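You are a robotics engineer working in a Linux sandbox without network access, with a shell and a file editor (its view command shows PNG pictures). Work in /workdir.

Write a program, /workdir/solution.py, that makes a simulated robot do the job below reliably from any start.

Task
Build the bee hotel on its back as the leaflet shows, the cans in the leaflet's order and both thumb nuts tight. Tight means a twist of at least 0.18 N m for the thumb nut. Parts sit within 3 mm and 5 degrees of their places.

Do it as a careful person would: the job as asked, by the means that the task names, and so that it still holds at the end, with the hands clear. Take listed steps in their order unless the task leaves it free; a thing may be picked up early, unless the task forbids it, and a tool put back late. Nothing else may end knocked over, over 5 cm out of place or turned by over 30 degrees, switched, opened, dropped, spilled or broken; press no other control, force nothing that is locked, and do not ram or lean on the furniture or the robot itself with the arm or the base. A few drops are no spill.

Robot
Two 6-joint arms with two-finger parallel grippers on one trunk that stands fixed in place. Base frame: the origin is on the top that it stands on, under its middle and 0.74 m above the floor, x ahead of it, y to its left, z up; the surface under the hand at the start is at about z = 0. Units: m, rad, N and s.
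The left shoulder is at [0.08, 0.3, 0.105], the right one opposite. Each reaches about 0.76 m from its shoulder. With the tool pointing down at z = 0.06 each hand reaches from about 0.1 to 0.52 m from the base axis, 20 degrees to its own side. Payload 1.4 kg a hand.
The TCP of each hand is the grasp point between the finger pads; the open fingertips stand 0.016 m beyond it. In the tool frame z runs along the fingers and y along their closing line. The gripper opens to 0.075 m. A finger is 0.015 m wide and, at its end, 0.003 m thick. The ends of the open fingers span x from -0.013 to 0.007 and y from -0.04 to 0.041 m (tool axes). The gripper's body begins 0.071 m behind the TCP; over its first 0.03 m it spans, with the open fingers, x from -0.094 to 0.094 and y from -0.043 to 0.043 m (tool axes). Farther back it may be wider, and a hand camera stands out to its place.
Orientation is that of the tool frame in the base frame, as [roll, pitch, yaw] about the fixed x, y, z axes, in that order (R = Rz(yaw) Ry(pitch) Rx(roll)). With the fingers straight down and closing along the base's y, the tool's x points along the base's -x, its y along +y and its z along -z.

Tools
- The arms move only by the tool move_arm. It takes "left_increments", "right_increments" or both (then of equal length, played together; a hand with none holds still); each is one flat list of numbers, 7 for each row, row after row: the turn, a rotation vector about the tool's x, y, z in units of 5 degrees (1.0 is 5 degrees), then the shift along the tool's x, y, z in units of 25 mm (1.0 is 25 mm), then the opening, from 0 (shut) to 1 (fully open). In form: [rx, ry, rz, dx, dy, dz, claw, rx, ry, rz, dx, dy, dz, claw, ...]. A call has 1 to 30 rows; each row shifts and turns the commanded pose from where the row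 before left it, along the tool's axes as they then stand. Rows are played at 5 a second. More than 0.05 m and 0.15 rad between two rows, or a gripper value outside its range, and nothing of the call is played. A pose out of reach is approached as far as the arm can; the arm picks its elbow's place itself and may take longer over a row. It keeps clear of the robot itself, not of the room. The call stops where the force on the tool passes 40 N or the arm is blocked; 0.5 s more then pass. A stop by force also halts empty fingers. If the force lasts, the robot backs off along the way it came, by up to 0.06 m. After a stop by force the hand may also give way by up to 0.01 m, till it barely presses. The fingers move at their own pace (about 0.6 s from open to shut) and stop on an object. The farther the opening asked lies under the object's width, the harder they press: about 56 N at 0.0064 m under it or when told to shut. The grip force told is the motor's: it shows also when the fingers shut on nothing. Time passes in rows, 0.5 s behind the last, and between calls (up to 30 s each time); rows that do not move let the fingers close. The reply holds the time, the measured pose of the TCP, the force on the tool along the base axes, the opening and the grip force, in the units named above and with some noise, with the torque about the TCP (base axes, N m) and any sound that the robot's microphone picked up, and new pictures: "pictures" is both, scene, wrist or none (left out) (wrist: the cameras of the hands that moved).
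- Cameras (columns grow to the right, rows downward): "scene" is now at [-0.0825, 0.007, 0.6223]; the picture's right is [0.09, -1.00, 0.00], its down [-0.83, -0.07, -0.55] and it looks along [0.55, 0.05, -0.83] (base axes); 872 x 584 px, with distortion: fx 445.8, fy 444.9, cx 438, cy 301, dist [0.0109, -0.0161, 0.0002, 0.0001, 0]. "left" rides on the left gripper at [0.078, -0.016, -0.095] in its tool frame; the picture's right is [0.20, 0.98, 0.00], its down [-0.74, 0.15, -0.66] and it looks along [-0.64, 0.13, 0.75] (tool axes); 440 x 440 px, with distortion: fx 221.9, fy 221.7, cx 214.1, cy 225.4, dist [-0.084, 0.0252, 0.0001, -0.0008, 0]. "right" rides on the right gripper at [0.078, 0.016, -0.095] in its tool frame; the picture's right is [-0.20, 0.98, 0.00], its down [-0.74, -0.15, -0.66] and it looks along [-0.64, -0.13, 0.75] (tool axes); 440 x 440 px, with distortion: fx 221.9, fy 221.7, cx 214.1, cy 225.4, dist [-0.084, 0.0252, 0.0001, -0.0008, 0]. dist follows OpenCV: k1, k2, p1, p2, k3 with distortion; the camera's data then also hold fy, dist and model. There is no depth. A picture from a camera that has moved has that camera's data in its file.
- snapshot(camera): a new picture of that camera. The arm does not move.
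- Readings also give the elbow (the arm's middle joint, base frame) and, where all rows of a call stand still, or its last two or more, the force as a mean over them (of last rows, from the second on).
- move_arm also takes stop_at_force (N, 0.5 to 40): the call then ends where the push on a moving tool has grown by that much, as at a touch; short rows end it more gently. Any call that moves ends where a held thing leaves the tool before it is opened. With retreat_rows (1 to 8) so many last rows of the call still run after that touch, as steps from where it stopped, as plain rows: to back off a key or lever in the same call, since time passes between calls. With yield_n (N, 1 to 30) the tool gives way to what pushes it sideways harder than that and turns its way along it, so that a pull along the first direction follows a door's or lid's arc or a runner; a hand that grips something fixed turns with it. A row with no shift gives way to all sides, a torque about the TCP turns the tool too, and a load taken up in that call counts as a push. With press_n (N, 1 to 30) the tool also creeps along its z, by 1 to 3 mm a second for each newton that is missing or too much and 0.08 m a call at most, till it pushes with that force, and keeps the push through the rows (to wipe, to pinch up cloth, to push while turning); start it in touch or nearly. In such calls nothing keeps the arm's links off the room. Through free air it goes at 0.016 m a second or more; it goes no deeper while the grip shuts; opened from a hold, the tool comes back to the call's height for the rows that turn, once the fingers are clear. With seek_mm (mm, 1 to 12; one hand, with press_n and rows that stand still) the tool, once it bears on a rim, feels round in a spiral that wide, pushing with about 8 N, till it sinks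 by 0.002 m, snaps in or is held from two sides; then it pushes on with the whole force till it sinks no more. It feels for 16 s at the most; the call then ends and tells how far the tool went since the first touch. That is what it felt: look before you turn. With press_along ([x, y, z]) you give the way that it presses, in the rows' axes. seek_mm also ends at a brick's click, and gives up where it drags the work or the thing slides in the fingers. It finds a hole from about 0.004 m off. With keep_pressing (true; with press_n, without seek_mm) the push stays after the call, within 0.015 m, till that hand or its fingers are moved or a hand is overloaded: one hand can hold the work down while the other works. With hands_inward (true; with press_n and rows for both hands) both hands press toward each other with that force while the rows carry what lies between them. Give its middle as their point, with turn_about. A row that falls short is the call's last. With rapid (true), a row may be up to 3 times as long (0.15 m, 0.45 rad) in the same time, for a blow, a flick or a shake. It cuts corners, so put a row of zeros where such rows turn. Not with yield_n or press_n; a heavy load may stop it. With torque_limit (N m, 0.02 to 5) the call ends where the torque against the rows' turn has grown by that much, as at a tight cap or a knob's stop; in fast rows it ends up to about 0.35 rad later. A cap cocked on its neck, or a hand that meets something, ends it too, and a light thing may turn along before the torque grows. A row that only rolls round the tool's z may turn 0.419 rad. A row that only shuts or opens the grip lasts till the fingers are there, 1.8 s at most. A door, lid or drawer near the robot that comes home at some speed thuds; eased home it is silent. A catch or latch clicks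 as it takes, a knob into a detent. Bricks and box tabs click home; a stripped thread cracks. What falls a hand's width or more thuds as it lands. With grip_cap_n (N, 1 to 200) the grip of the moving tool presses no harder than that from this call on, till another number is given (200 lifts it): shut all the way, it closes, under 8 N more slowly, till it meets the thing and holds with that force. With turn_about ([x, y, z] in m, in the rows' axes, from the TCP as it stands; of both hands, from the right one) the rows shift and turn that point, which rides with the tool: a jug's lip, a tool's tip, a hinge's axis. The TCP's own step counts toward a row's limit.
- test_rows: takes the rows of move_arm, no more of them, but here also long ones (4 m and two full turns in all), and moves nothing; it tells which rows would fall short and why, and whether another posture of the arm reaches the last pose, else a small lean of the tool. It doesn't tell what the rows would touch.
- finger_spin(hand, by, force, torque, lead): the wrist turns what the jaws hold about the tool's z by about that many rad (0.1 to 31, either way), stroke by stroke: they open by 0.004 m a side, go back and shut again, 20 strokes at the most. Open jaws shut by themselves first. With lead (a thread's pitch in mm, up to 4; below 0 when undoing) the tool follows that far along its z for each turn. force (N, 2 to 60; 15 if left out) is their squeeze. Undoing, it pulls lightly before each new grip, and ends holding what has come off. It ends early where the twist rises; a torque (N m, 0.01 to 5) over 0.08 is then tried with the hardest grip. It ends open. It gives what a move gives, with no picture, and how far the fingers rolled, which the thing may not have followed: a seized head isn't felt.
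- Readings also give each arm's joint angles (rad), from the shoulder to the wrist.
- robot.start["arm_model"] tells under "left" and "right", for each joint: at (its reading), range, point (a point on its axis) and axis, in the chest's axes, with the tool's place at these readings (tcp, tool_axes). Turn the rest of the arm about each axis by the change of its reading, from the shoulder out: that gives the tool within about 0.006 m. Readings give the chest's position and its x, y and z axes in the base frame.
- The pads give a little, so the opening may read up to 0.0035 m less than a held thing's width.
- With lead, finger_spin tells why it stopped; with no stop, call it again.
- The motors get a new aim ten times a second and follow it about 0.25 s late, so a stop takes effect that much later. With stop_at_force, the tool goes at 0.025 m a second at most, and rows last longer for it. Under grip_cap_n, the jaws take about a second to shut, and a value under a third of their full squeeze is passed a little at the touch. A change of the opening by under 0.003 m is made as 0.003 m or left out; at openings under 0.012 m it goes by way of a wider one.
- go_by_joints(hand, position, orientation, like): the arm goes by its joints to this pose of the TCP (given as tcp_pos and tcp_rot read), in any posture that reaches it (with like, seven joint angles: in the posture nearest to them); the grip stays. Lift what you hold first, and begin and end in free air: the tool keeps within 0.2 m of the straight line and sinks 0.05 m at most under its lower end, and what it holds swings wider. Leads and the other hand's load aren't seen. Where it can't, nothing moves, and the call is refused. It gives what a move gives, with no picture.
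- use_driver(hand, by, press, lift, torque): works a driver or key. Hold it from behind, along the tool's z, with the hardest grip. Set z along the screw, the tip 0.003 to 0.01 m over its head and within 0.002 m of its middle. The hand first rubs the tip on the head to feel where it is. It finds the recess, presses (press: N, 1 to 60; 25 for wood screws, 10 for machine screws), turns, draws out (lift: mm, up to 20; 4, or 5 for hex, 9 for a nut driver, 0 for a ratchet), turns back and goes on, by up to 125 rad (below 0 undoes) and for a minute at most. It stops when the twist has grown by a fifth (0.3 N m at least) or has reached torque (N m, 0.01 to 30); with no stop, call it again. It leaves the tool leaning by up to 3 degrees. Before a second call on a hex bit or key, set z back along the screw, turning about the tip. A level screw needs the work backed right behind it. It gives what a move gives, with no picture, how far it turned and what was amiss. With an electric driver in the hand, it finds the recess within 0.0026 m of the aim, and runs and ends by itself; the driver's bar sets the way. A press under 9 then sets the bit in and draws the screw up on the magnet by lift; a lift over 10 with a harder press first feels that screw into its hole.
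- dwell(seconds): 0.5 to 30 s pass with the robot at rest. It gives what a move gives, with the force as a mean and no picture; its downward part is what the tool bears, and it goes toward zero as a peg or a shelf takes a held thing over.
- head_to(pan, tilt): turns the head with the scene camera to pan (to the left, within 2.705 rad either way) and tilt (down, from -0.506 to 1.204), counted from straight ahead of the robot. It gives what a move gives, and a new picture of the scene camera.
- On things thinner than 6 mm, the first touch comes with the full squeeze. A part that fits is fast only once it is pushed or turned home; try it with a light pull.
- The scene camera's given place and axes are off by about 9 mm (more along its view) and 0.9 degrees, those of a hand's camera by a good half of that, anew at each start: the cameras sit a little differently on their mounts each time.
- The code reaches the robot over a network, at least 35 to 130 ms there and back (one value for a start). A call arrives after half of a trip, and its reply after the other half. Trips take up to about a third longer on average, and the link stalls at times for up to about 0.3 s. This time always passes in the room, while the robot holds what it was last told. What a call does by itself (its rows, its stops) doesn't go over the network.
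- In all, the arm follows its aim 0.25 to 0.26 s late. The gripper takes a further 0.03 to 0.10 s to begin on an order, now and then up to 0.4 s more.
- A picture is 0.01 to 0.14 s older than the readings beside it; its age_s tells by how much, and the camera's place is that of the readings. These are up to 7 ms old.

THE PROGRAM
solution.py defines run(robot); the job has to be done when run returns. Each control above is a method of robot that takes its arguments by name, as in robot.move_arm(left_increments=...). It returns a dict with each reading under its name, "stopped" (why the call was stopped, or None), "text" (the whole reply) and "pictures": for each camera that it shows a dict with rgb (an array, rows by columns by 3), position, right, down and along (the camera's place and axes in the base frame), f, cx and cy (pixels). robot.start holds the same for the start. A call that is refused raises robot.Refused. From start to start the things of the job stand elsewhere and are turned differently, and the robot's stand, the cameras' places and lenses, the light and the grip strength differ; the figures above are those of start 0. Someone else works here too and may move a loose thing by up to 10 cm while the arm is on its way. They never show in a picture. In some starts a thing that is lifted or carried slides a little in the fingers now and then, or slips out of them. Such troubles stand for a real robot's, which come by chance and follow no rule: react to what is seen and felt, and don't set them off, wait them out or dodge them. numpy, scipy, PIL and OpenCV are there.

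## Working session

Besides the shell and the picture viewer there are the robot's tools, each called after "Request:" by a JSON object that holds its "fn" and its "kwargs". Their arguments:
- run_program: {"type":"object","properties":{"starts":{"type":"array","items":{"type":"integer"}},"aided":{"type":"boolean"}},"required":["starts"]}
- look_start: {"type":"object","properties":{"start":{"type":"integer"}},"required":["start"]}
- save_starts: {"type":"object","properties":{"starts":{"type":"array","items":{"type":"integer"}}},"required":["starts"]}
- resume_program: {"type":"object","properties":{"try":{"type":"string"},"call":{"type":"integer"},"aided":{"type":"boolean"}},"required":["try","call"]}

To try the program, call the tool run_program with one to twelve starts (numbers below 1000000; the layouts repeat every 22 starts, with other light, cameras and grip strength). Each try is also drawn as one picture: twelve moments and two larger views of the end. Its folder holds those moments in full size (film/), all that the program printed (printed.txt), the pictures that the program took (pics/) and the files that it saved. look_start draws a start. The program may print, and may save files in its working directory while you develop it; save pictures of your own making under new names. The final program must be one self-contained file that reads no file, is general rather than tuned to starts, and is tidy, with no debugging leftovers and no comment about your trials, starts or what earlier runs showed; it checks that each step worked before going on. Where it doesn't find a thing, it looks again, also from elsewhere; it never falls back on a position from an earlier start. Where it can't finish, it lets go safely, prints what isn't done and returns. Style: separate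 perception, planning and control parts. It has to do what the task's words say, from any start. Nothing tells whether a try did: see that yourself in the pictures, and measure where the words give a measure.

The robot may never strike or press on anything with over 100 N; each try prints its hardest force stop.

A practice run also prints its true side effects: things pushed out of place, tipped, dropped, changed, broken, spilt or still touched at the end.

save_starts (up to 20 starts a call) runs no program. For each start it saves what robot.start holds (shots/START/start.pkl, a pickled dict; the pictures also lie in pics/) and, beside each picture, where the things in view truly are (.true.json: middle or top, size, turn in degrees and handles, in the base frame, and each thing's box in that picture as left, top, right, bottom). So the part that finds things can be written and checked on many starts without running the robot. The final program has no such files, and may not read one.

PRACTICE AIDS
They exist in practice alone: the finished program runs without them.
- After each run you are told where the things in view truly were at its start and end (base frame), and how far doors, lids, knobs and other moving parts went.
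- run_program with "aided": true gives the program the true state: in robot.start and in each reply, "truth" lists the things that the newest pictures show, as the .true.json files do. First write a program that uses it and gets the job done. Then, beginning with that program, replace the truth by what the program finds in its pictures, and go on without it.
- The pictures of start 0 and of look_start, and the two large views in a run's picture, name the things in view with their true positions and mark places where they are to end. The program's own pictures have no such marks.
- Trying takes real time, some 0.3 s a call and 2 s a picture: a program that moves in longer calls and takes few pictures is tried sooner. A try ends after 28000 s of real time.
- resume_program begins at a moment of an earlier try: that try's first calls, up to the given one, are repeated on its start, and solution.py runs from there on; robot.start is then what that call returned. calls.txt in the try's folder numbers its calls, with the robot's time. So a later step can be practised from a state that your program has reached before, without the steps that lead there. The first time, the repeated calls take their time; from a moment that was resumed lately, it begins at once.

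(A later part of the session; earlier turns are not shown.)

```bash
cd /workdir; cat src/a_geometry.py src/b_shape.py src/b_things.py
```

```text
import functools
import itertools
import math
from dataclasses import dataclass, replace

import cv2
import numpy as np
from scipy import ndimage
from scipy.optimize import linear_sum_assignment
from scipy.spatial import ConvexHull
from scipy.spatial.transform import Rotation

# ======================================================================================
# Geometry. Lengths are in mm and angles in rad; a pose is a 4 x 4 matrix, and a twist
# is a small change of a pose in its own axes: three turns, then three shifts.
# ======================================================================================

DEG = math.pi / 180
UP = np.array([0.0, 0.0, 1.0])


def turn(vector):
    return cv2.Rodrigues(np.asarray(vector, float))[0]


def turn_vector(matrix):
    return Rotation.from_matrix(matrix).as_rotvec()


def pose_of(rotation=None, place=(0, 0, 0)):
    pose = np.eye(4)
    if rotation is not None:
        pose[:3, :3] = rotation
    pose[:3, 3] = place
    return pose


def level_pose(x, y, z=0.0, yaw=0.0):
    return pose_of(turn([0, 0, yaw]), (x, y, z))


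def level_poses(places):
    """Upright poses on the table for any stack of (x, y, yaw)."""
    x, y, yaw = np.moveaxis(np.asarray(places, float), -1, 0)
    poses = np.tile(np.eye(4), x.shape + (1, 1))
    poses[..., 0, 0], poses[..., 0, 1], poses[..., 0, 3] = np.cos(yaw), -np.sin(yaw), x
    poses[..., 1, 0], poses[..., 1, 1], poses[..., 1, 3] = np.sin(yaw), np.cos(yaw), y
    return poses


def inverse(pose):
    return pose_of(pose[:3, :3].T, -pose[:3, :3].T @ pose[:3, 3])


def apply(pose, points):
    return np.asarray(points, float) @ pose[:3, :3].T + pose[:3, 3]


def shifted(pose, shift):
    return pose_of(pose[:3, :3], pose[:3, 3] + shift)


def twisted(pose, twist):
    return pose @ pose_of(turn(twist[:3]), twist[3:])


def twist_between(start, end):
    step = inverse(start) @ end
    return np.r_[turn_vector(step[:3, :3]), step[:3, 3]]


def skew(v):
    return np.array([[0, -v[2], v[1]], [v[2], 0, -v[0]], [-v[1], v[0], 0]])


def adjoint(pose):
    """Carries a twist from a child's axes to its parent's; pose is the child in the parent."""
    rotation = pose[:3, :3]
    return np.block([[rotation, np.zeros((3, 3))], [skew(pose[:3, 3]) @ rotation, rotation]])


def unit(vectors):
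    return vectors / np.maximum(np.linalg.norm(vectors, axis=-1, keepdims=True), 1e-12)


def distance_to_segment(points, start, end):
    span, offsets = np.subtract(end, start), points - start
    shares = np.clip((offsets * span).sum(-1) / (span * span).sum(-1), 0, 1)
    return np.linalg.norm(offsets - shares[..., None] * span, axis=-1)


def wrap(angle, period=2 * math.pi):
    return (angle + period / 2) % period - period / 2


def yaw_of(pose):
    return math.atan2(pose[1, 0], pose[0, 0])


def lean_of(pose):
    return math.acos(min(1.0, max(-1.0, pose[2, 2])))


def circle(radius, count, centre=(0, 0)):
    angles = np.arange(count) * 2 * math.pi / count
    return np.c_[np.cos(angles), np.sin(angles)] * radius + centre


def rectangle(x0, x1, y0, y1):
    return np.array([(x0, y0), (x1, y0), (x1, y1), (x0, y1)], float)


def grid(x0, x1, y0, y1, pitch):
    return np.stack(np.meshgrid(np.arange(x0, x1 + 1e-6, pitch), np.arange(y0, y1 + 1e-6, pitch)), -1)


def at_height(outline, z):
    outline = np.asarray(outline, float).reshape(-1, 2)
    return np.c_[outline, np.full(len(outline), float(z))]


class Solid:
    """A convex body, given by its corners."""

    def __init__(self, corners):
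        self.corners = np.asarray(corners, float)
        self.planes = np.unique(ConvexHull(self.corners).equations.round(5), axis=0)
        self.centre = (self.corners.min(0) + self.corners.max(0)) / 2
        self.radius = np.linalg.norm(self.corners - self.centre, axis=1).max()

    @classmethod
    def prism(cls, outline, bottom, top):
        return cls(np.vstack([at_height(outline, bottom), at_height(outline, top)]))

    def distance(self, points):
        """A lower bound of the distance to each point; below zero inside."""
        return (points @ self.planes[:, :3].T + self.planes[:, 3]).max(-1)

    def hides(self, eye, points, margin):
        """Whether the body, grown by margin, lies between the eye and each point."""
        gap = self.planes[:, :3] @ eye + self.planes[:, 3] - margin
        rate = (points - eye) @ self.planes[:, :3].T
        reach = -gap / np.where(np.abs(rate) < 1e-9, 1e-9, rate)
        enter = np.where(rate < 0, reach, 0).max(1)
        leave = np.where(rate >= 0, reach, 1).min(1)
        return np.maximum(enter, 0) < np.minimum(leave, 1)


class Shape:
    """The model of a thing: convex solids, and the edges and coloured spots that a camera sees on it."""

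    def __init__(self):
        self.solids, self.rods, self.strokes = [], [], []
        self.spots, self.normals, self.paints = np.zeros((0, 3)), np.zeros((0, 3)), np.zeros(0, str)

    def add_spots(self, points, normals, paint):
        points = np.reshape(points, (-1, 3))
        self.spots = np.vstack([self.spots, points])
        self.normals = np.vstack([self.normals, np.broadcast_to(normals, points.shape)])
        self.paints = np.r_[self.paints, [paint] * len(points)]

    def keep_spots(self, keep):
        self.spots, self.normals, self.paints = self.spots[keep], self.normals[keep], self.paints[keep]

    def add_line(self, start, end, weight=1.0):
        start, end = np.asarray(start, float), np.asarray(end, float)
        count = max(2, min(20, int(np.linalg.norm(end - start) / 4)))
        points = start + np.outer((np.arange(count) + 1) / (count + 1), end - start)
        self.strokes.append((points, np.tile(unit(end - start), (count, 1)), weight, 0))

    def add_path(self, corners, z, weight=1.0):
        corners = at_height(corners, z)
        for start, end in zip(corners, corners[1:]):
            self.add_line(start, end, weight)

    def add_ring(self, centre, radius, z, weight=1.0, dark=0):
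        """dark is 1 for a hole seen from above and -1 for one seen from below."""
        spokes = circle(1, 12 if radius < 4.5 else 20 if radius < 15 else 36)
        tangents = at_height(spokes @ [[0, 1], [-1, 0]], 0)
        self.strokes.append((at_height(spokes * radius + centre, z), tangents, weight, dark))

    def add_hole(self, centre, radius, z, paint="hole"):
        self.add_ring(centre, radius, z, dark=1)
        self.keep_spots(np.linalg.norm(self.spots - (*centre, z), axis=1) > radius + 1.5)
        self.add_spots(at_height(circle(radius * 0.35, 3, centre), z), UP, paint)

    def add_slab(self, outline, bottom, top, paint, pitch=20):
        """A prism with coloured spots, but without edges. The outline runs anticlockwise."""
        outline = np.asarray(outline, float)
        self.solids.append(Solid.prism(outline, bottom, top))
        centre = outline.mean(0)
        for start, end in zip(outline, np.roll(outline, -1, 0)):
            count = max(1, int(np.linalg.norm(end - start) / pitch))
            along = start + np.outer((np.arange(count) + 0.5) / count, end - start)
            outward = unit(end - start) @ [[0, -1], [1, 0]]
            self.add_spots(at_height(along - outward * min(4, (start - centre) @ outward), top), UP, paint)
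            for share in (0.3, 0.75):
                self.add_spots(at_height(along, bottom + (top - bottom) * share), (*outward, 0), paint)

    def add_walls(self, outline, bottom, top, foot_weight=0.3):
        """The edges of a prism."""
        self.add_path([*outline, outline[0]], top)
        self.add_path([*outline, outline[0]], bottom, foot_weight)
        for x, y in outline:
            self.add_line((x, y, bottom), (x, y, top))

    def add_box(self, depth, length, height, paint, foot=0.0, foot_weight=0.3, pitch=20):
        outline = rectangle(-depth / 2, depth / 2, -length / 2, length / 2)
        self.add_slab(outline, 0, height, paint, pitch)
        self.add_walls(outline, foot, height, foot_weight)

    def add_rod(self, radius, bottom, top, paint, end_paint=None, centre=(0, 0), end_weights=(0.6, 1.0)):
        self.solids.append(Solid.prism(circle(radius, 16, centre), bottom, top))
        self.rods.append((np.asarray(centre, float), radius, bottom, top))
        for z, weight in zip((bottom, top), end_weights):
            if weight:
                self.add_ring(centre, radius, z, weight)
        if paint:
            for share in np.linspace(0.15, 0.85, 3) if top - bottom > 20 else [0.5]:
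                self.add_spots(at_height(circle(radius, 12, centre), bottom + (top - bottom) * share),
                               at_height(circle(1, 12), 0), paint)
            self.add_spots(at_height(circle(radius * 0.78, 10, centre), top), UP, end_paint or paint)

    def with_contents(self, contents):
        """This shape together with others, given as (shape, pose in it), for searching."""
        whole = Shape()
        for shape, pose in [(self, np.eye(4)), *contents]:
            whole.solids += [Solid(apply(pose, solid.corners)) for solid in shape.solids]
            whole.rods += [(apply(pose, (*centre, 0))[:2], radius, bottom + pose[2, 3], top + pose[2, 3])
                           for centre, radius, bottom, top in shape.rods]
            whole.strokes += [(apply(pose, points), tangents @ pose[:3, :3].T, weight, dark)
                              for points, tangents, weight, dark in shape.strokes]
            whole.spots = np.vstack([whole.spots, apply(pose, shape.spots)])
            whole.normals = np.vstack([whole.normals, shape.normals @ pose[:3, :3].T])
            whole.paints = np.r_[whole.paints, shape.paints]
        return whole

    def main_paint(self):
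        paints, amounts = np.unique(self.paints, return_counts=True)
        return paints[amounts.argmax()]

    def corners(self):
        return np.vstack([solid.corners for solid in self.solids])

    def edges(self, eye):
        """Points, tangents, weights, dark sides and stroke numbers of all edges, seen from eye."""
        strokes = list(self.strokes)
        for centre, radius, bottom, top in self.rods:
            away = eye[:2] - centre
            half = math.acos(min(1.0, radius / max(np.linalg.norm(away), 1e-6)))
            count = max(3, int((top - bottom) / 4))
            heights = bottom + (top - bottom) * (np.arange(count) + 1) / (count + 1)
            for angle in math.atan2(away[1], away[0]) + np.array([-half, half]):
                rim = centre + radius * np.array([math.cos(angle), math.sin(angle)])
                strokes.append((np.c_[np.tile(rim, (count, 1)), heights], np.tile(UP, (count, 1)), 1.0, 0))
        sizes = [len(stroke[0]) for stroke in strokes]
        return (np.vstack([stroke[0] for stroke in strokes]), np.vstack([stroke[1] for stroke in strokes]),
                np.repeat([stroke[2] for stroke in strokes], sizes),
                np.repeat([stroke[3] for stroke in strokes], sizes), np.repeat(np.arange(len(strokes)), sizes))


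# ======================================================================================
# The kit. A thing's origin is the middle of its foot; the frame's x points to the gable.
# ======================================================================================

FLOOR, POCKET, SHELF, WALL, STUD_TOP = 10.0, 26.3, 42.5, 56.0, 76.8     # heights in the frame
SLOTS = (-54.8, 11.2)
CORK_HOLES = ((33.9, 53.9), (33.9, -53.9))
LOG_HOLE = (45.8, 0.0)
STUDS = ((87.3, 45.0), (87.3, -45.0))
CAN_SPOTS = ((-86.8, 55.8), (-86.8, 0.0), (-86.8, -55.8))   # left to right, as the leaflet draws them
BLOCK_HOLES = [(x * 13.45, y * 21.0) for x in (1, -1) for y in (3, 1, -1, -3)]
RACK_HOLES = [(x * 21.0, y * 22.0, 6.0) for x in (1, -1) for y in (3, 1, -1, -3)]
STAND_SLOTS = [(-26.0, 0.0, 8.0), (26.0, 0.0, 8.0)]
ROOF_THICKNESS = 14.0
THREAD, THREAD_PITCH, THREAD_MOUTH = 5.7, 1.0, 1.9      # a nut's way down its stud, and how far it sinks before that
BLOCK_SPOT, BLOCK_HOLE_DEPTH = (-21.8, 0.0), 40.0
CAN_COLOURS = ("red", "yellow", "blue")
TURN_STEP = 15 * DEG


def frame_shape():
    shape = Shape()
    outer = np.array([(-126.5, -97), (58.2, -97), (126, 0), (58.2, 97), (-126.5, 97)])
    inner = np.array([(-114.8, -84.8), (51.7, -84.8), (111.5, 0), (51.7, 84.8), (-114.8, 84.8)])
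    for i in range(5):
        shape.add_slab([outer[i - 1], outer[i], inner[i], inner[i - 1]], 0, WALL, "cedar", 45)
    shape.add_slab(inner, 0, FLOOR, "cedar", 45)
    shape.add_slab(rectangle(16.5, 74, -70.3, 70.3), 0, SHELF, "cedar", 45)
    shape.add_walls(outer, 1.5, WALL)
    shape.add_path(inner[1:4], WALL)
    shape.add_path(inner[[4, 0]], WALL)
    shape.add_line((74, -45, SHELF), (74, 45, SHELF))
    for side in (-1, 1):
        cheeks = [slot + half for slot in SLOTS for half in (-4.35, 4.35)]
        notches = zip(np.repeat(cheeks, 2), side * np.array([84.8, 89.8, 89.8, 84.8] * 2))
        shape.add_path([(-114.8, side * 84.8), *notches, (51.7, side * 84.8)], WALL)
        for x in cheeks:
            shape.add_line((x, side * 84.8, FLOOR), (x, side * 84.8, WALL), 0.5)
        shape.add_line((16.5, side * 70.3, SHELF), (55, side * 70.3, SHELF))
    for centre, radius in zip((*CORK_HOLES, LOG_HOLE), (10.95, 10.95, 23.65)):
        shape.add_ring(centre, radius, SHELF)
    for stud in STUDS:
        shape.add_rod(3.05, WALL, STUD_TOP, None, centre=stud, end_weights=(0, 1))
    return shape


def box_shape(depth, length, height, paint, **options):
    shape = Shape()
    shape.add_box(depth, length, height, paint, **options)
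    return shape


def block_shape():
    shape = box_shape(56.2, 168, 62, "pine", foot=1.5)
    for hole in BLOCK_HOLES:
        shape.add_hole(hole, 8.47, 62)
    return shape


def cane_shape():
    shape = Shape()
    shape.add_rod(7.88, 1.2, 72, "bamboo", end_weights=(1, 0))
    shape.add_ring((0, 0), 7.4, 71.6)
    shape.add_ring((0, 0), 4.85, 72, 0.25, dark=1)
    return shape


def can_shape(colour):
    shape = Shape()
    shape.add_rod(26.2, 1.5, 72, colour, "reeds", end_weights=(0.6, 0))
    shape.add_ring((0, 0), 25.0, 72, dark=1)
    return shape


def cork_shape():
    shape = Shape()
    shape.add_rod(10.35, 2, 45, "cork")
    shape.add_hole((0, 0), 2.5, 45)
    return shape


def log_shape():
    shape = Shape()
    shape.add_rod(22.8, 3.5, 54, "bark", "pine")
    shape.add_hole((0, 0), 2.8, 54)
    return shape


def roof_shape():
    shape = Shape()
    outline = np.array([(52.1, 0), (-23.4, 107.8), (-55.2, 107.8), (20.3, 0), (-55.2, -107.8), (-23.4, -107.8)])
    shape.add_slab(outline[:4], 0, ROOF_THICKNESS, "green")
    shape.add_slab(outline[[3, 4, 5, 0]], 0, ROOF_THICKNESS, "green")
    shape.add_walls(outline, 0, ROOF_THICKNESS, 0.6)
    for _, y in STUDS:
        shape.add_hole((0, y), 3.3, ROOF_THICKNESS)
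    return shape


def nut_shape():
    shape = Shape()
    shape.add_rod(12.95, 5.2, 14, "brass")
    shape.add_hole((0, 0), 3.0, 14)
    return shape


def on_leaflet(places):
    """Points of the leaning A3 sheet, given as (to the left of its middle, up from its foot)."""
    places = np.asarray(places, float)
    return places[..., :1] * (0, 1, 0) + places[..., 1:] * (math.sin(30 * DEG), 0, math.cos(30 * DEG)) + 2 * UP


def leaflet_shape():
    shape, facing = Shape(), (-math.cos(30 * DEG), 0, math.sin(30 * DEG))
    sheet = on_leaflet(rectangle(-210, 210, 0, 298))
    shape.solids.append(Solid(np.vstack([sheet, sheet * (1, 1, 0) + (5, 0, 0)])))
    outlines = [rectangle(-210, 210, 0, 298)[[0, 1, 2, 3, 0]],
                [(134, 62), (139, 35), (139, 26), (87, 12), (66, 53)], [(-73, 53), (-73, 10), (-124, 10), (-124, 53)],
                [(-71, 58), (-99, 79), (-127, 58)]]
    steps = [(y, z) for y in (151, 50, -50, -151) for z in (219, 131)]
    outlines += [np.add(step, [(16, 21), (32, -10), (32, -20), (-14, -31), (-29, 1)]) for step in steps]
    for corners in map(on_leaflet, outlines):
        for start, end in zip(corners, corners[1:]):
            shape.add_line(start, end)
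    for centre in [*steps, (102, 47), (-99, 40)]:
        shape.add_spots(on_leaflet(np.add(centre, [(-16, 8), (20, -15), (-8, -20), (2, 15)])), facing, "print")
        shape.add_spots(on_leaflet(np.add(centre, [(-42, 0), (41, 12), (25, -31), (-35, -22)])), facing, "paper")
    shape.add_spots(on_leaflet([(y, 286) for y in range(-190, 40, 40)] + [(185, 30), (0, 30), (-185, 30)]), facing, "paper")
    shape.add_spots(on_leaflet([(118, 78), (90, 83), (69, 65), (-78, 61), (-99, 74), (-120, 61)]), facing, "green")
    return shape


@dataclass(eq=False)
class Kind:
    name: str
    shape: Shape
    period: float = 0.0         # the turn after which it looks the same; 0 for a round thing
    count: int = 1
    least: tuple = (0.5, 0.55)  # the colour score and the edge score at which it counts as found
    contents: tuple = ()        # (kind, place) of what stands in it at first
    width: float = 0.0          # between the fingers
    depth: float = 0.0          # how far the fingertips reach below its top
    mass: float = 0.0           # kg
    lead_in: float = 2.0        # how far off sideways it still finds its seat
    holds: tuple = ((0.0, 0.0, 0.0),)   # where to grip it: x, y and the heading along the fingers' faces
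    twist: float = 0.0          # how far it is turned in its seat before it is let go

    @property
    def height(self):
        return self.shape.corners()[:, 2].max()

    @property
    def foot(self):
        """The corners of its foot; just the middle for a round thing."""
        corners = self.shape.corners()
        return corners[corners[:, 2] < 0.1] if self.period else np.zeros((1, 3))

    def turns(self):
        """The turns about its axis that leave it the same."""
        return level_poses([(0, 0, yaw) for yaw in np.arange(0, 2 * math.pi - 1e-6, self.period or TURN_STEP)])


DIVIDER = Kind("divider", box_shape(8.1, 177.6, 45, "pine", foot=0.7), math.pi, 2, (0.4, 0.5),
               width=8.1, depth=11.5, mass=0.035, lead_in=1.0, holds=((0, -16, 90 * DEG),))
BLOCK = Kind("block", block_shape(), math.pi, 1, (0.5, 0.66), width=56.2, depth=14, mass=0.25, holds=((0, 0, 90 * DEG),))
CANE = Kind("cane", cane_shape(), 0, 8, width=15.7, depth=15, mass=0.008, lead_in=1.6)
CANS = {colour: Kind(f"{colour} can", can_shape(colour), 0, 1, (0.45, 0.58), width=52.4, depth=20, mass=0.06)
        for colour in CAN_COLOURS}
CORK = Kind("cork", cork_shape(), 0, 2, (0.65, 0.55), width=20.7, depth=11, mass=0.004)
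LOG = Kind("log", log_shape(), 0, 1, (0.55, 0.6), width=45.6, depth=18, mass=0.05)
ROOF = Kind("roof", roof_shape(), 2 * math.pi, 1, (0.42, 0.6), width=26.0, depth=11.5, mass=0.05, lead_in=1.0,
            holds=tuple((36.2 - 0.7 * y, side * y, side * -55 * DEG + back)
                        for y in (24, 70) for side in (-1, 1) for back in (0, math.pi)))
NUT = Kind("thumb nut", nut_shape(), 0, 2, (0.6, 0.6), width=25.9, depth=10.5, mass=0.03, lead_in=0.8, twist=30 * DEG)
FRAME = Kind("frame", frame_shape(), 2 * math.pi, 1, (0.5, 0.6))
LEAFLET = Kind("leaflet", leaflet_shape(), 2 * math.pi, 1, (0.4, 0.45))
RACK = Kind("rack", box_shape(80, 180, 26, "grey"), math.pi, 1, (0.45, 0.55), tuple((CANE, hole) for hole in RACK_HOLES))
STAND = Kind("stand", box_shape(90, 100, 22, "grey", pitch=12), math.pi, 1, (0.33, 0.48),
             tuple((DIVIDER, slot) for slot in STAND_SLOTS))
ON_THE_TABLE = (FRAME, LEAFLET, RACK, BLOCK, STAND, ROOF, *CANS.values(), LOG, NUT, CORK)


# ======================================================================================
# The robot's body. The gripper is given in the tool's axes, x towards its camera.
# ======================================================================================

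HANDS = ("left", "right")
FINGERTIP = 16.0
FULL_OPENING, FULL_GRIP = 75.0, 200
FIXTURES = [Solid.prism(circle(56, 12), 0, 45), Solid.prism(circle(32, 12, (-10, 0)), 0, 400),
            *(Solid.prism(rectangle(24, 96, y - 102, y + 102), 0, 6) for y in (-300, 300)),
            *(Solid.prism(circle(50, 12, (60, y)), 0, 140) for y in (-300, 300))]
BODY_ZONES = [((44, 0, 0), (-172, 0, 500), 39), ((0, 0, 28), (0, 0, 30), 71),      # capsules that the robot keeps its hands out of
              *(((61, y, 0), (61, y, 139), 60) for y in (-300, 300)),
              *(((65, y - 80, 41), (65, y + 80, 41), 51) for y in (-300, 300))]


def other_hand(hand):
    return HANDS[1 - HANDS.index(hand)]


@functools.lru_cache(maxsize=None)
def gripper_solids(opening):
    """Two tips, two finger roots, the rail, the motor and the camera."""
    def finger(side, sections):
        return Solid([(x, side * (opening / 2 + y), z) for z, back, thickness in sections
                      for x, y in ((7.5, 0), (7.5, thickness), (back, 0), (back, thickness / 2))])

    tips = [finger(side, [(FINGERTIP, -5, 2.8), (-13.5, -30, 7.6)]) for side in (-1, 1)]
    roots = [finger(side, [(-13.5, -30, 7.6), (-52, -64, 25), (-71, -70, 25)]) for side in (-1, 1)]
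    return (*tips, *roots, Solid.prism(rectangle(-94, 5, -50, 50), -101, -69),
            Solid.prism(circle(36, 8, (-44, 0)), -200, -100),
            Solid([(x, y, z) for y in (-40, 40) for x, z in ((58, -75), (94, -85), (100, -118), (-10, -135), (-10, -100))]))


def guard_points(hand, opening):
    """The points of a gripper that must not enter a zone round the robot's body."""
    pairs = [(x, side * y, z) for x, y, z in ((-5, opening / 2 + 12, -7), (-43, opening / 2 + 26, -48), (-79, 50, -70), (-5, 50, -60))
             for side in (-1, 0, 1)]
    return np.array([*pairs, (-22, 0, -206), (80, -18 if hand == "left" else 18, -118)], float)


def finger_shape(hand, opening):
    """The edges by which a hand's camera sees its own fingers."""
    shape, near = Shape(), -1 if hand == "left" else 1
    for side, outer, inner in (
            (near, [(6.6, 2.8, 14), (6.7, 7.6, -13.4), (6.7, 25.2, -55.6), (6.4, 25.3, -63.8)], (-0.6, 2.5)),
            (-near, [(6.6, 3.0, 14), (7.1, 7.4, -13.7), (6.7, 23.1, -50.3), (5.3, 24.7, -63.3)], (-0.3, 2.5))):
        for path in (outer, [(-6.0, inner[0], 12), (-52.8, inner[1], -40)]):
            corners = (np.array(path) + (0, opening / 2, 0)) * (1, side, 1)
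            for start, end in zip(corners, corners[1:]):
                shape.add_line(start, end)
    return shape


def arm_solids(linkage):
    """Hulls round the links at their home pose, each with the number of the joint that carries it."""
    def hull(*balls):
        ball = np.vstack([at_height(circle(1, 8), 0), at_height(circle(0.65, 4), 0.9), at_height(circle(0.65, 4), -0.9)])
        return Solid(np.vstack([centre + radius * ball for centre, radius in balls]))

    foot, shoulder, elbow, knuckle, yaw, _ = linkage.pivots
    back = unit(np.cross(knuckle - elbow, linkage.axes[2]))
    return [(0, hull((foot - 35 * UP, 48), (foot, 48), (shoulder, 48))), (1, hull((shoulder, 40), (elbow, 44))),
            (2, hull((elbow, 52), (elbow + 60 * back + 0.25 * (knuckle - elbow), 52))),
            (2, hull((elbow + 60 * back + 0.25 * (knuckle - elbow), 44), (knuckle + 25 * back, 50))),
            (3, hull((knuckle, 44), (yaw, 38)))]
```

```bash
cd /workdir; cat src/c_linkage.py src/d_view.py src/e_search.py
```

```text
# ======================================================================================
# The arms' kinematics
# ======================================================================================

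JOINTS = [0, 1, 3, 4, 5, 6]     # the readings hold a seventh joint that this arm lacks
LEAST_ELBOW = 0.6               # a straighter arm does not come to rest


class Linkage:
    """One arm as the motors read it: a turning base, three joints in a plane, wrist yaw and roll."""

    def __init__(self, start, hand):
        model, chest = start["arm_model"][hand], np.array(start["chest position"]) * 1000
        self.home = np.array(model["at"])[JOINTS]
        self.low, self.high = np.array(model["range"])[JOINTS].T
        self.low[2] = max(self.low[2], LEAST_ELBOW)
        self.pivots = np.array(model["point"])[JOINTS] * 1000 + chest
        self.axes = unit(np.array(model["axis"], float)[JOINTS])
        self.skews = np.array([skew(axis) for axis in self.axes])
        self.tool = pose_of(Rotation.from_matrix(np.array(model["tool_axes"]).T).as_matrix(),
                            np.array(model["tcp"]) * 1000 + chest)
        self.base = self.pivots[0] * [1, 1, 0]
        wrist = self.pivots[5] + self.axes[5] * (self.axes[5] @ (self.pivots[4] - self.pivots[5]))
        self.wrist = apply(inverse(self.tool), wrist)
        outward = unit((wrist - self.base) * [1, 1, 0])
        shoulder, elbow, knuckle, wrist = ((point - self.base) @ (outward + 1j * UP)
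                                           for point in (*self.pivots[1:4], wrist))
        self.shoulder, self.upper, self.fore = shoulder, abs(elbow - shoulder), abs(knuckle - elbow)
        self.knuckle = (knuckle - wrist) * np.exp(-1j * np.angle(1j * self.tool[:3, 2] @ (outward + 1j * UP)))
        self.signs = np.sign([self.axes[0] @ UP, -1, -1, -1, self.axes[4] @ outward, self.axes[5] @ self.tool[:3, 2]])
        self.home_bends = self.bends(self.tool)[0]

    def frames(self, joints):
        """How far each of the six links is displaced from its home pose; joints may be stacked."""
        angles = (np.asarray(joints, float) - self.home)[..., None, None]
        rotations = np.eye(3) + np.sin(angles) * self.skews + (1 - np.cos(angles)) * (self.skews @ self.skews)
        frames = np.zeros(rotations.shape[:-2] + (4, 4))
        frames[..., :3, :3], frames[..., 3, 3] = rotations, 1
        frames[..., :3, 3] = self.pivots - (rotations @ self.pivots[..., None])[..., 0]
        for link in range(1, 6):
            frames[..., link, :, :] = frames[..., link - 1, :, :] @ frames[..., link, :, :]
        return frames

    def forward(self, joints):
        return self.frames(joints)[..., 5, :, :] @ self.tool

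    def hinges(self, joints):
        """A point on each joint's axis, and that axis."""
        frames = self.frames(joints)
        return ((frames[..., :3, :3] @ self.pivots[..., None])[..., 0] + frames[..., :3, 3],
                (frames[..., :3, :3] @ self.axes[..., None])[..., 0])

    def jacobian(self, joints):
        """The tool's twist for a turn of each joint."""
        tool, (pivots, axes) = self.forward(joints), self.hinges(joints)
        return np.hstack([axes @ tool[:3, :3], np.cross(axes, tool[:3, 3] - pivots) @ tool[:3, :3]]).T

    def bends(self, tools):
        """The six angles that put the tool at each pose, and whether the arm is long enough."""
        wrist = tools[..., :3, :3] @ self.wrist + tools[..., :3, 3] - self.base
        heading = np.arctan2(wrist[..., 1], wrist[..., 0])
        outward = unit(wrist * [1, 1, 0])
        plane, fingers = outward + 1j * UP, tools[..., :3, 2]
        pitch = np.angle(1j * (fingers * plane).sum(-1))
        yaw = np.arcsin(np.clip((fingers * np.cross(UP, outward)).sum(-1), -1, 1))
        ahead = np.cos(pitch)[..., None] * outward + np.sin(pitch)[..., None] * UP
        roll = np.arctan2((tools[..., :3, 1] * ahead).sum(-1), -(tools[..., :3, 0] * ahead).sum(-1))
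        span = (wrist * plane).sum(-1) + self.knuckle * np.exp(1j * pitch) - self.shoulder
        cosine = (self.upper ** 2 + np.abs(span) ** 2 - self.fore ** 2) / (2 * self.upper * np.abs(span))
        upper = np.angle(span) + np.arccos(np.clip(cosine, -1, 1))
        fore = np.angle(span - self.upper * np.exp(1j * upper))
        return np.stack([heading, upper, fore - upper, pitch - fore, yaw, roll], -1), np.abs(cosine) < 1

    def solve(self, tools):
        """Joints for each pose of the tool, and by how much they stay within their ranges."""
        bends, long_enough = self.bends(tools)
        joints = self.home + self.signs * (bends - self.home_bends)
        return joints, np.where(long_enough, np.minimum(joints - self.low, self.high - joints).min(-1), -1.0)


# ======================================================================================
# Perception: pictures
# ======================================================================================

# A paint's logarithmic green, red over green and blue over green, less the table's; then their deviations.
PAINTS = {
    "table": ((0.0, 0.0, 0.0), (0.45, 0.035, 0.05)),
    "cedar": ((-0.67, 0.24, -0.11), (0.4, 0.05, 0.07)),
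    "pine": ((-0.27, 0.12, -0.14), (0.3, 0.045, 0.06)),
    "hole": ((-1.3, 0.12, -0.4), (0.45, 0.25, 0.4)),
    "bamboo": ((-0.38, 0.04, -0.41), (0.35, 0.04, 0.1)),
    "grey": ((-0.62, -0.045, 0.135), (0.35, 0.045, 0.06)),
    "red": ((-1.15, 0.88, 0.0), (0.4, 0.22, 0.12)),
    "yellow": ((-0.15, 0.1, -1.05), (0.4, 0.08, 0.3)),
    "blue": ((-0.75, -0.4, 0.67), (0.4, 0.15, 0.18)),
    "reeds": ((-0.8, 0.08, -0.02), (0.4, 0.07, 0.09)),
    "cork": ((-0.35, 0.15, -0.12), (0.35, 0.045, 0.055)),
    "bark": ((-1.08, 0.065, 0.045), (0.3, 0.05, 0.07)),
    "green": ((-0.5, -0.62, -0.22), (0.4, 0.16, 0.1)),
    "brass": ((-0.4, 0.16, -0.77), (0.45, 0.07, 0.2)),
    "paper": ((0.2, -0.14, 0.24), (0.3, 0.05, 0.07)),
    "print": ((-0.5, 0.08, 0.0), (0.45, 0.15, 0.17)),
}


def sample(image, pixels):
    """Bilinear values of an image at pixels of any shape (..., 2)."""
    flat = np.asarray(pixels, np.float32).reshape(-1, 2)
    padded = np.zeros((-(-len(flat) // 512) * 512 or 512, 2), np.float32)
    padded[:len(flat)] = flat
    values = cv2.remap(image, padded.reshape(-1, 512, 2), None, cv2.INTER_LINEAR, borderMode=cv2.BORDER_REPLICATE)
    return values.reshape((-1,) + image.shape[2:])[:len(flat)].reshape(np.shape(pixels)[:-1] + image.shape[2:])


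class View:
    """One picture with its lens, and the camera's pose as the robot reads it."""

    def __init__(self, camera, picture):
        self.camera = camera
        self.rgb = np.asarray(picture["rgb"])[..., :3]
        self.image = self.rgb.astype(np.float32)
        self.size = np.array(self.rgb.shape[1::-1])
        self.focal = np.array([picture["f"], picture.get("fy", picture["f"])], float)
        self.centre = np.array([picture["cx"], picture["cy"]], float)
        self.lens = np.array(picture.get("dist", np.zeros(5)), float)
        axes = np.array([picture["right"], picture["down"], picture["along"]]).T
        self.read_pose = pose_of(Rotation.from_matrix(axes).as_matrix(), np.array(picture["position"]) * 1000)
        self.gradients, self.likenesses = {}, {}
        self.table_tint = None

    def project(self, points):
        """Pixels of points that are given in the camera's axes."""
        depth = np.maximum(points[..., 2], 1.0)
        x, y = np.clip(points[..., 0] / depth, -2, 2), np.clip(points[..., 1] / depth, -2, 2)
        k1, k2, p1, p2, k3 = self.lens
        r2 = x * x + y * y
        gain = 1 + r2 * (k1 + r2 * (k2 + r2 * k3))
        return np.stack([x * gain + 2 * p1 * x * y + p2 * (r2 + 2 * x * x),
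                         y * gain + 2 * p2 * x * y + p1 * (r2 + 2 * y * y)], -1) * self.focal + self.centre

    def rays(self, pixels):
        pixels = np.asarray(pixels, float)
        rays = np.concatenate([(pixels - self.centre) / self.focal, np.ones(pixels.shape[:-1] + (1,))], -1)
        for _ in range(8):
            rays[..., :2] += (pixels - self.project(rays)) / self.focal
        return rays

    def shows(self, points, pixels=None, border=3):
        pixels = self.project(points) if pixels is None else pixels
        ahead = points[..., 2] > np.maximum(10, 0.55 * np.linalg.norm(points[..., :2], axis=-1))
        return ahead & (pixels > border).all(-1) & (pixels < self.size - 1 - border).all(-1)

    def tints(self):
        return np.log(cv2.GaussianBlur(self.image, (0, 0), 0.7) + 6) @ np.float32([[0, 1, 0], [1, -1, -1], [0, 0, 1]])

    def likeness(self, paint):
        """For each pixel, from 0 to 1, how surely it shows this paint and not the table."""
        def kernel(name):
            mean, deviation = np.float32(PAINTS[name])
            return 1 / (1 + (((self.tints - self.table_tint - mean) / deviation) ** 2).sum(-1) / 6) ** 4

        if paint not in self.likenesses:
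            own = kernel(paint)
            self.likenesses[paint] = own if paint == "table" else own / (own + self.likeness("table") + 0.04)
        return self.likenesses[paint]

    def gradient(self, blur):
        """The colour gradients along columns and rows, relative to the local brightness."""
        if blur not in self.gradients:
            smooth = cv2.GaussianBlur(self.image, (0, 0), blur)
            level = cv2.GaussianBlur(self.image.mean(2), (0, 0), 5)[..., None] + 25
            self.gradients[blur] = [cv2.Sobel(smooth, -1, dx, 1 - dx, ksize=3, scale=(blur + 0.5) / 8) / level
                                    for dx in (1, 0)]
        return self.gradients[blur]

    def contrast(self, pixels, normals, dark, blur):
        """How strong an edge across each normal is; with dark set, only one that darkens that way."""
        along_u, along_v = (sample(image, pixels) for image in self.gradient(blur))
        across = along_u * normals[..., :1] + along_v * normals[..., 1:]
        mean = across.mean(-1, keepdims=True)
        strength = np.sqrt(mean[..., 0] ** 2 + 6 * ((across - mean) ** 2).mean(-1))
        return np.where(dark * mean[..., 0] > 0, 0, strength)


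@dataclass
class Fit:
    pose: np.ndarray            # of the thing, in the camera's axes
    information: np.ndarray     # what the picture tells about that pose's twist
    pull: np.ndarray            # how the picture draws on that twist, against the expectation
    score: float                # the share of the model's edges that the picture shows
    surprise: float             # the squared distance from the expected pose, in deviations
    count: int


class Outline:
    """The visible edge points of one thing in one view, for finding that thing's pose."""

    def __init__(self, view, shape, pose, blockers):
        """pose is the thing in the camera's axes; blockers are (solid, its pose there, margin)."""
        self.view = view
        points, tangents, weights, dark, strokes = shape.edges(inverse(pose)[:3, 3])
        keep = view.shows(apply(pose, points))
        own = [(solid, pose, -0.25) for solid in shape.solids]
        keep[keep] = in_sight(apply(pose, points[keep]), own + blockers)
        self.points, self.tangents, self.weights, self.dark, self.strokes = (
            values[keep] for values in (points, tangents, weights, dark, strokes))

    def project(self, pose):
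        """Pixels and normals of the points, and how a twist of the thing moves each along its normal."""
        nudges = np.vstack([np.zeros(3), 0.01 * np.eye(3)])
        pixels, *nudged = self.view.project(apply(pose, self.points + nudges[:, None]))
        slopes = (np.stack(nudged, -1) - pixels[..., None]) / 0.01
        along = unit(np.einsum("nij,nj->ni", slopes, self.tangents))
        normals = np.c_[along[:, 1], -along[:, 0]]
        pull = np.einsum("ni,nij->nj", normals, slopes)
        return pixels, normals, np.c_[np.cross(self.points, pull), pull]

    def match(self, pose, reach):
        """Each point's distance to the nearest good edge, the trust in that edge, and the slopes."""
        pixels, normals, slopes = self.project(pose)
        steps = np.arange(-math.ceil(2 * reach + 1), math.ceil(2 * reach + 1) + 0.1, 0.5)
        along = np.c_[-normals[:, 1], normals[:, 0]]
        spots = pixels[:, None] + steps[:, None] * normals[:, None]
        strength = sum(self.view.contrast(spots + side * along[:, None], normals[:, None], self.dark[:, None], 0.6)
                       for side in (-1, 0, 1)) / 3
        before, here, after = strength[:, :-2], strength[:, 1:-1], strength[:, 2:]
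        peaks = (here >= before) & (here > after)
        merit = peaks * here / (here + 0.06) * np.exp(-0.5 * (steps[1:-1] / reach) ** 2)
        rows, best = np.arange(len(pixels)), merit.argmax(1)
        before, here, after = before[rows, best], here[rows, best], after[rows, best]
        offsets = steps[1:-1][best] + 0.25 * (before - after) / np.minimum(before - 2 * here + after, -1e-9)
        trust = peaks[rows, best] * here ** 2 / (here ** 2 + 0.03 ** 2)
        return np.clip(offsets, steps[0], steps[-1]), trust, slopes

    def blur_of(self, pose, prior):
        """By how many pixels the edges may lie off."""
        slopes = self.project(pose)[2]
        return math.sqrt(np.percentile(((slopes @ prior) * slopes).sum(1), 80))

    def fit(self, start, expected, prior, reach):
        """Draws the model from start onto the picture's edges, beginning so many pixels off."""
        pose, stiffness = start, np.linalg.inv(prior)
        for reach in [wide for wide in (6, 4, 3, 2, 1.5) if wide <= reach] + [1.2, 1.0]:
            offsets, trust, slopes = self.match(pose, reach)
            pull, step = stiffness @ twist_between(pose, expected), np.zeros(6)
            for _ in range(3):
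                weights = 4 * trust * self.weights / (1 + ((offsets - slopes @ step) / (0.45 * reach)) ** 2) ** 2
                information = slopes.T @ (weights[:, None] * slopes)
                step = np.linalg.solve(information + stiffness, slopes.T @ (weights * offsets) + pull)
            pose = twisted(pose, step)
        hits = trust * np.exp(-0.5 * ((offsets - slopes @ step) / 0.6) ** 2)
        twist = twist_between(expected, pose)
        return Fit(pose, information, stiffness @ twist, np.average(hits, weights=self.weights),
                   twist @ stiffness @ twist, len(hits))

    def likely_poses(self, pose, prior, count):
        """The poses, among many drawn from the prior, at which most edges meet edges of the picture."""
        step = max(1, len(self.points) // 70)
        points, dark, normals = self.points[::step], self.dark[::step], self.project(pose)[1][::step]
        draws, root = np.random.default_rng(0).normal(size=(900, 6)), np.linalg.cholesky(prior)
        width = self.blur_of(pose, prior)
        for blur in (2.5, 1.5, 1.5):
            twists = draws @ root.T
            turned = Rotation.from_rotvec(twists[:, :3]).as_matrix() @ points.T
            pixels = self.view.project(apply(pose, turned.transpose(0, 2, 1) + twists[:, None, 3:]))
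            contrast = self.view.contrast(pixels, normals, dark, blur)
            order = np.argsort(0.002 * (draws ** 2).sum(1) - (contrast / (contrast + 0.06)).mean(1))
            best = []
            for index in order[:200]:
                if len(best) < 8 and all(np.abs(pixels[index] - pixels[other]).mean() > blur for other in best):
                    best.append(index)
            jitter = np.random.default_rng(1).normal(size=(60, 1, 6)) * min(1.0, 1.2 * blur / width)
            draws = np.vstack([draws[best], (draws[best] + jitter).reshape(-1, 6)])
        return [twisted(pose, twists[index]) for index in best[:count]]


def in_sight(points, blockers):
    """Which points, in a camera's axes, no blocker hides; blockers are (solid, its pose there, margin)."""
    clear, rays = np.ones(len(points), bool), unit(points)
    for solid, pose, margin in blockers:
        centre = pose[:3, :3] @ solid.centre + pose[:3, 3]
        near = clear & (centre @ centre - np.maximum(rays @ centre, 0) ** 2 < (solid.radius + 2 * abs(margin)) ** 2)
        if near.any():
            back = inverse(pose)
            clear[near] = ~solid.hides(back[:3, 3], apply(back, points[near]), margin)
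    return clear


def best_fit(view, shape, expected, prior, blockers, least=12):
    """Fits a shape that is expected at a pose in the camera's axes; None if too little of it shows."""
    outline = Outline(view, shape, expected, blockers)
    if len(outline.points) < least:
        return None
    blur = outline.blur_of(expected, prior)
    fit = outline.fit(expected, expected, prior, max(1.5, 2 * blur))
    if blur > 2:
        fits = [outline.fit(start, expected, prior, 3) for start in outline.likely_poses(expected, prior, 3)]
        fit = max([fit, *fits], key=lambda fit: fit.score - 0.003 * fit.surprise)
    if blur > 1:
        outline = Outline(view, shape, fit.pose, blockers)
        fit = outline.fit(fit.pose, expected, prior, 1.5) if len(outline.points) >= least else None
    return fit


# ======================================================================================
# Perception: searching a picture for a thing by its colours
# ======================================================================================

class Search:
    """Looks for things in one view, taken from a known pose, where blockers hide what is behind them."""

    UNSEEN = 0.3    # what a hidden spot counts

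    def __init__(self, view, camera, blockers):
        self.view, self.eye, self.to_camera = view, camera[:3, 3], inverse(camera)
        self.depths = np.full(view.rgb.shape[:2], 1e5, np.float32)
        for solid, pose, margin in sorted(blockers, key=lambda blocker: -apply(blocker[1], blocker[0].centre)[2]):
            corners = apply(pose, solid.corners + unit(solid.corners - solid.centre) * margin)
            if (corners[:, 2] > 5).all():
                outline = cv2.convexHull(view.project(corners).round().astype(np.int32))
                cv2.fillConvexPoly(self.depths, outline, float(corners[:, 2].mean()))

    def visible(self, points):
        """Pixels of points in the base frame, and whether each is in plain sight."""
        seen = apply(self.to_camera, points).astype(np.float32)
        pixels = self.view.project(seen)
        columns, rows = np.moveaxis(np.clip(pixels + 0.5, 0, self.view.size - 1).astype(int), -1, 0)
        return pixels, self.view.shows(seen, pixels) & (self.depths[rows, columns] > seen[..., 2] + 30)

    def table_tint(self):
        """The table's colour in this picture, if enough of it shows."""
        pixels, visible = self.visible(at_height(grid(100, 480, -400, 400, 10), 0))
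        pixels = pixels[visible]
        tints = sample(self.view.tints, pixels[sample(self.view.image, pixels).max(-1) < 245])
        return np.median(tints, 0) if len(tints) > 60 else None

    def colour_scores(self, shape, poses, limit=150):
        """For each pose in the base frame: how well the spots have their paints, and the surroundings not."""
        step = max(1, len(shape.spots) // limit)
        spots, normals, paints = shape.spots[::step], shape.normals[::step], shape.paints[::step]
        rotations = poses[:, :3, :3].transpose(0, 2, 1)
        points = spots @ rotations + poses[:, None, :3, 3]
        weights = np.clip(((normals @ rotations) * unit(self.eye - points)).sum(-1) - 0.15, 0, 0.5)
        pixels, visible = self.visible(points)
        logs, shares = 0, 1e-6
        for paint in set(paints):
            own = paints == paint
            values = np.where(visible[:, own], sample(self.view.likeness(paint), pixels[:, own]), self.UNSEEN)
            weight = weights[:, own].sum(1) + 1e-6
            logs += np.sqrt(weight) * np.log((values * weights[:, own]).sum(1) / weight + 0.03)
            shares += np.sqrt(weight)
        middle, bearings = pixels.mean(1, keepdims=True), circle(1, 8)
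        halo = middle + (1.3 * ((pixels - middle) @ bearings.T).max(1) + 3)[..., None] * bearings
        return np.exp(logs / shares) * (1 - 0.6 * sample(self.view.likeness(shape.main_paint()), halo).mean(1))

    def candidates(self, shape, rest, yaws, area, count):
        """The likeliest poses of a shape that lies as rest does, within an area and a range of yaws."""
        corners = apply(rest, shape.corners())
        radius, height = np.linalg.norm(corners[:, :2], axis=1).max(), corners[:, 2].mean()
        pitch = float(np.clip(radius / 7, 3.5, 14))
        yaw_pitch = 1.8 * pitch / radius if yaws[1] > yaws[0] else 0
        places = grid(*area, pitch)
        pixels, visible = self.visible(places @ np.eye(2, 3) + (*corners[:, :2].mean(0), height))
        density = sample(self.view.likeness(shape.main_paint()), pixels) * visible
        near, wide = (ndimage.uniform_filter(density, max(1, round(size * radius / pitch))) for size in (1, 3.5))
        order = np.argsort((0.7 * wide - near).ravel())[:600 if yaw_pitch else 3000]
        places = places.reshape(-1, 2)[order[near.ravel()[order] > 0.04]]
        trials = np.array([(*place, yaw) for place in places for yaw in np.arange(yaws[0], yaws[1] + 1e-6, yaw_pitch or 1)])
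        nudges = np.array(list(itertools.product((-1, 0, 1), (-1, 0, 1), (-1, 0, 1) if yaw_pitch else (0,))))
        best = []
        for level in range(4 if len(trials) else 0):
            scores = np.concatenate([self.colour_scores(shape, level_poses(part) @ rest, 200 if level else 50)
                                     for part in np.array_split(trials, 1 + len(trials) // 2000)])
            best = []
            for index in np.argsort(-scores)[:400]:
                if len(best) < 2 * count and all(
                        np.linalg.norm(trials[index, :2] - other[:2]) > min(0.8 * radius, 30) or
                        abs(wrap(trials[index, 2] - other[2], max(yaws[1] - yaws[0], 3))) > 0.5 for _, other in best):
                    best.append((scores[index], trials[index]))
            trials = np.vstack([trial + nudges * (pitch, pitch, yaw_pitch) * 0.7 / 1.8 ** level for _, trial in best])
        return [(score, level_poses(trial) @ rest) for score, trial in best[:count]]
```

```bash
cd /workdir; cat src/f_world.py
```

```text
# ======================================================================================
# Perception: one Kalman filter holds where every thing, camera and hand truly is
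# ======================================================================================

def spread(turns, shifts):
    """The covariance of a twist from its deviations, in degrees and mm."""
    return np.diag(np.r_[np.broadcast_to(turns, 3) * DEG, np.broadcast_to(shifts, 3)] ** 2)


class Belief:
    """The joint covariance of all estimates, each of which owns a slice of it."""

    def __init__(self):
        self.covariance = np.zeros((0, 0))
        self.owners = []

    def enrol(self, owner, covariance):
        span = slice(len(self.covariance), len(self.covariance) + len(covariance))
        self.covariance = np.pad(self.covariance, (0, len(covariance)))
        self.covariance[span, span] = covariance
        self.owners.append(owner)
        return span

    def reset(self, span, covariance):
        self.covariance[span], self.covariance[:, span] = 0, 0
        self.covariance[span, span] = covariance

    def loosen(self, span, covariance):
        self.covariance[span, span] += covariance

    def fade(self, span, kept, deviations):
        """Keeps only a share of what is known about some estimates."""
        self.covariance[span] *= kept[:, None]
        self.covariance[:, span] *= kept
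        self.loosen(span, np.diag((1 - kept ** 2) * deviations ** 2))

    def relative(self, origin, node):
        """The pose of node in origin's axes, and its twist for a change of each estimate."""
        if origin is None:
            return node.placed()
        (start, start_slopes), (end, end_slopes) = origin.placed(), node.placed()
        pose = inverse(start) @ end
        return pose, end_slopes - adjoint(inverse(pose)) @ start_slopes

    def doubt(self, slopes):
        return slopes @ self.covariance @ slopes.T

    def fuse(self, slopes, floor, information, pull):
        """Takes in a measurement of a twist, in information form; floor is its own further scatter."""
        link = self.covariance @ slopes.T
        gain = link @ np.linalg.inv(np.eye(len(floor)) + information @ (slopes @ link + floor))
        change = gain @ pull
        self.covariance -= gain @ information @ link.T
        self.covariance = (self.covariance + self.covariance.T) / 2
        for owner in self.owners:
            owner.correct(change[owner.span])


class Node:
    """Something with an estimated pose in its parent's axes; no parent means the base frame."""

    def __init__(self, belief, parent, local, covariance):
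        self.belief, self.parent, self.local = belief, parent, local
        self.span = belief.enrol(self, covariance)

    def correct(self, twist):
        self.local = twisted(self.local, twist)

    def pose(self):
        return self.parent.pose() @ self.local if self.parent else self.local

    def placed(self):
        """The pose in the base frame, and its twist for a change of each estimate."""
        pose, slopes = self.local, np.zeros((6, len(self.belief.covariance)))
        if self.parent:
            above, slopes = self.parent.placed()
            pose, slopes = above @ pose, adjoint(inverse(pose)) @ slopes
        slopes[:, self.span] += np.eye(6)
        return pose, slopes

    def put(self, parent, local, covariance):
        """Starts the estimate afresh."""
        self.parent, self.local = parent, local
        self.belief.reset(self.span, covariance)

    def attach(self, parent):
        """Keeps the estimate, but lets it ride with another parent."""
        self.local, slopes = self.belief.relative(parent, self)
        self.parent, covariance = parent, self.belief.covariance
        covariance[self.span] = slopes @ covariance
        covariance[:, self.span] = covariance @ slopes.T


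class Tool:
    """Where a hand truly is: its reading, plus the joints' offsets, sag and backlash."""

    MASSES = np.array([1.3, 1.0, 0.45, 0.4, 0.7])                       # kg, from the upper arm to the gripper
    SAG = np.array([0, 0.055, 0.03, 0.26, 0.45, 0]) * DEG               # per N m
    PLAY = np.array([0, 0, 0, 0.16, 0.05, 0]) * DEG                     # towards the load
    BACKLASH = np.array([0.15, 0.055, 0.03, 0.05, 0.12, 0.04]) * DEG    # against the last motion
    DRIFT = np.array([0.06, 0.08, 0.08, 0.12, 0.1, 0.1]) * DEG          # changes slowly with the posture
    SLACK = np.array([0.04, 0.03, 0.03, 0.045, 0.045, 0.04]) * DEG      # new with each move
    JOLT = np.diag(np.r_[np.zeros(18), 0.1, 0.15, 0.15, 0.5, 0.3, 0.1, np.zeros(6)] * DEG) ** 2    # a rare jump in the drift

    def __init__(self, belief, linkage, root):
        self.belief, self.linkage, self.root = belief, linkage, root
        self.values = np.r_[np.zeros(6), self.SAG, self.PLAY, np.zeros(12)]
        offsets = np.array([0.8, 0.8, 0.8, 1.7, 1.5, 2.5]) * DEG
        self.span = belief.enrol(self, np.diag(np.r_[offsets, self.SAG * 0.4, self.PLAY * 0.6, self.DRIFT, self.SLACK] ** 2))
        self.reading, self.lag, self.opening = linkage.home, np.zeros(6), FULL_OPENING
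        self.held, self.known = None, None

    def correct(self, change):
        self.values, self.known = self.values + change, None

    def follow(self, read_pose, opening):
        """Takes in a new reading."""
        reading = self.linkage.solve(read_pose)[0]
        step = reading - self.reading
        kept = np.repeat(np.exp(-np.abs(step).max() / np.array([0.6, 0.004])), 6)
        self.values[-12:] *= kept
        self.belief.fade(slice(self.span.stop - 12, self.span.stop), kept, np.r_[self.DRIFT, self.SLACK])
        self.lag = np.clip(self.lag - step, -self.BACKLASH, self.BACKLASH)
        self.reading, self.opening, self.known = reading, opening, None

    def torques(self, joints, links=1.0):
        """What the weights of the links and of the load do to each joint, in N m."""
        tool, (pivots, axes) = self.linkage.forward(joints), self.linkage.hinges(joints)
        on_tool = np.array([(-30, 0, -90, 1), (0, 0, 25, 1)]) @ np.swapaxes(tool[..., :3, :], -1, -2)
        centres = np.concatenate([(pivots[..., 1:3, :] + pivots[..., 2:4, :]) / 2, pivots[..., 4:, :], on_tool], -2)
        masses = np.r_[links * self.MASSES, self.load()] * np.triu(np.ones((6, 6)), -1)
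        arms = masses @ centres - masses.sum(1)[:, None] * pivots
        return (np.cross(arms, -0.00981 * UP) * axes).sum(-1)

    def load(self):
        return self.held.kind.mass if self.held else 0.0

    def features(self, joints):
        torques = self.torques(joints)
        ones = np.ones_like(torques)
        return np.stack([ones, torques, np.tanh(torques / 0.05), ones, ones], -2)

    def error(self, joints):
        """What the joints truly stand beyond their readings."""
        return (self.features(joints) * self.values.reshape(5, 6)).sum(-2) + self.lag

    def joints(self):
        return self.reading + self.error(self.reading)

    def joints_for(self, poses):
        """The true joints for each true pose of the tool, and how far their readings stay within range."""
        joints, margin = self.linkage.solve(inverse(self.root.pose()) @ poses)
        readings = joints - self.error(joints)
        spare = np.minimum(readings - self.linkage.low, self.linkage.high - readings).min(-1)
        return joints, np.where(margin > -1, spare, -1)

    def pose_at(self, joints):
        return self.root.pose() @ self.linkage.forward(joints)

    def pose(self):
        return self.placed()[0]

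    def placed(self):
        if self.known is None:
            joints = self.joints()
            own = self.linkage.jacobian(joints) @ np.hstack([np.diag(row) for row in self.features(self.reading)])
            self.known = self.linkage.forward(joints), own
        (local, own), (above, slopes) = self.known, self.root.placed()
        slopes = adjoint(inverse(local)) @ slopes
        slopes[:, self.span] += own
        return above @ local, slopes
```

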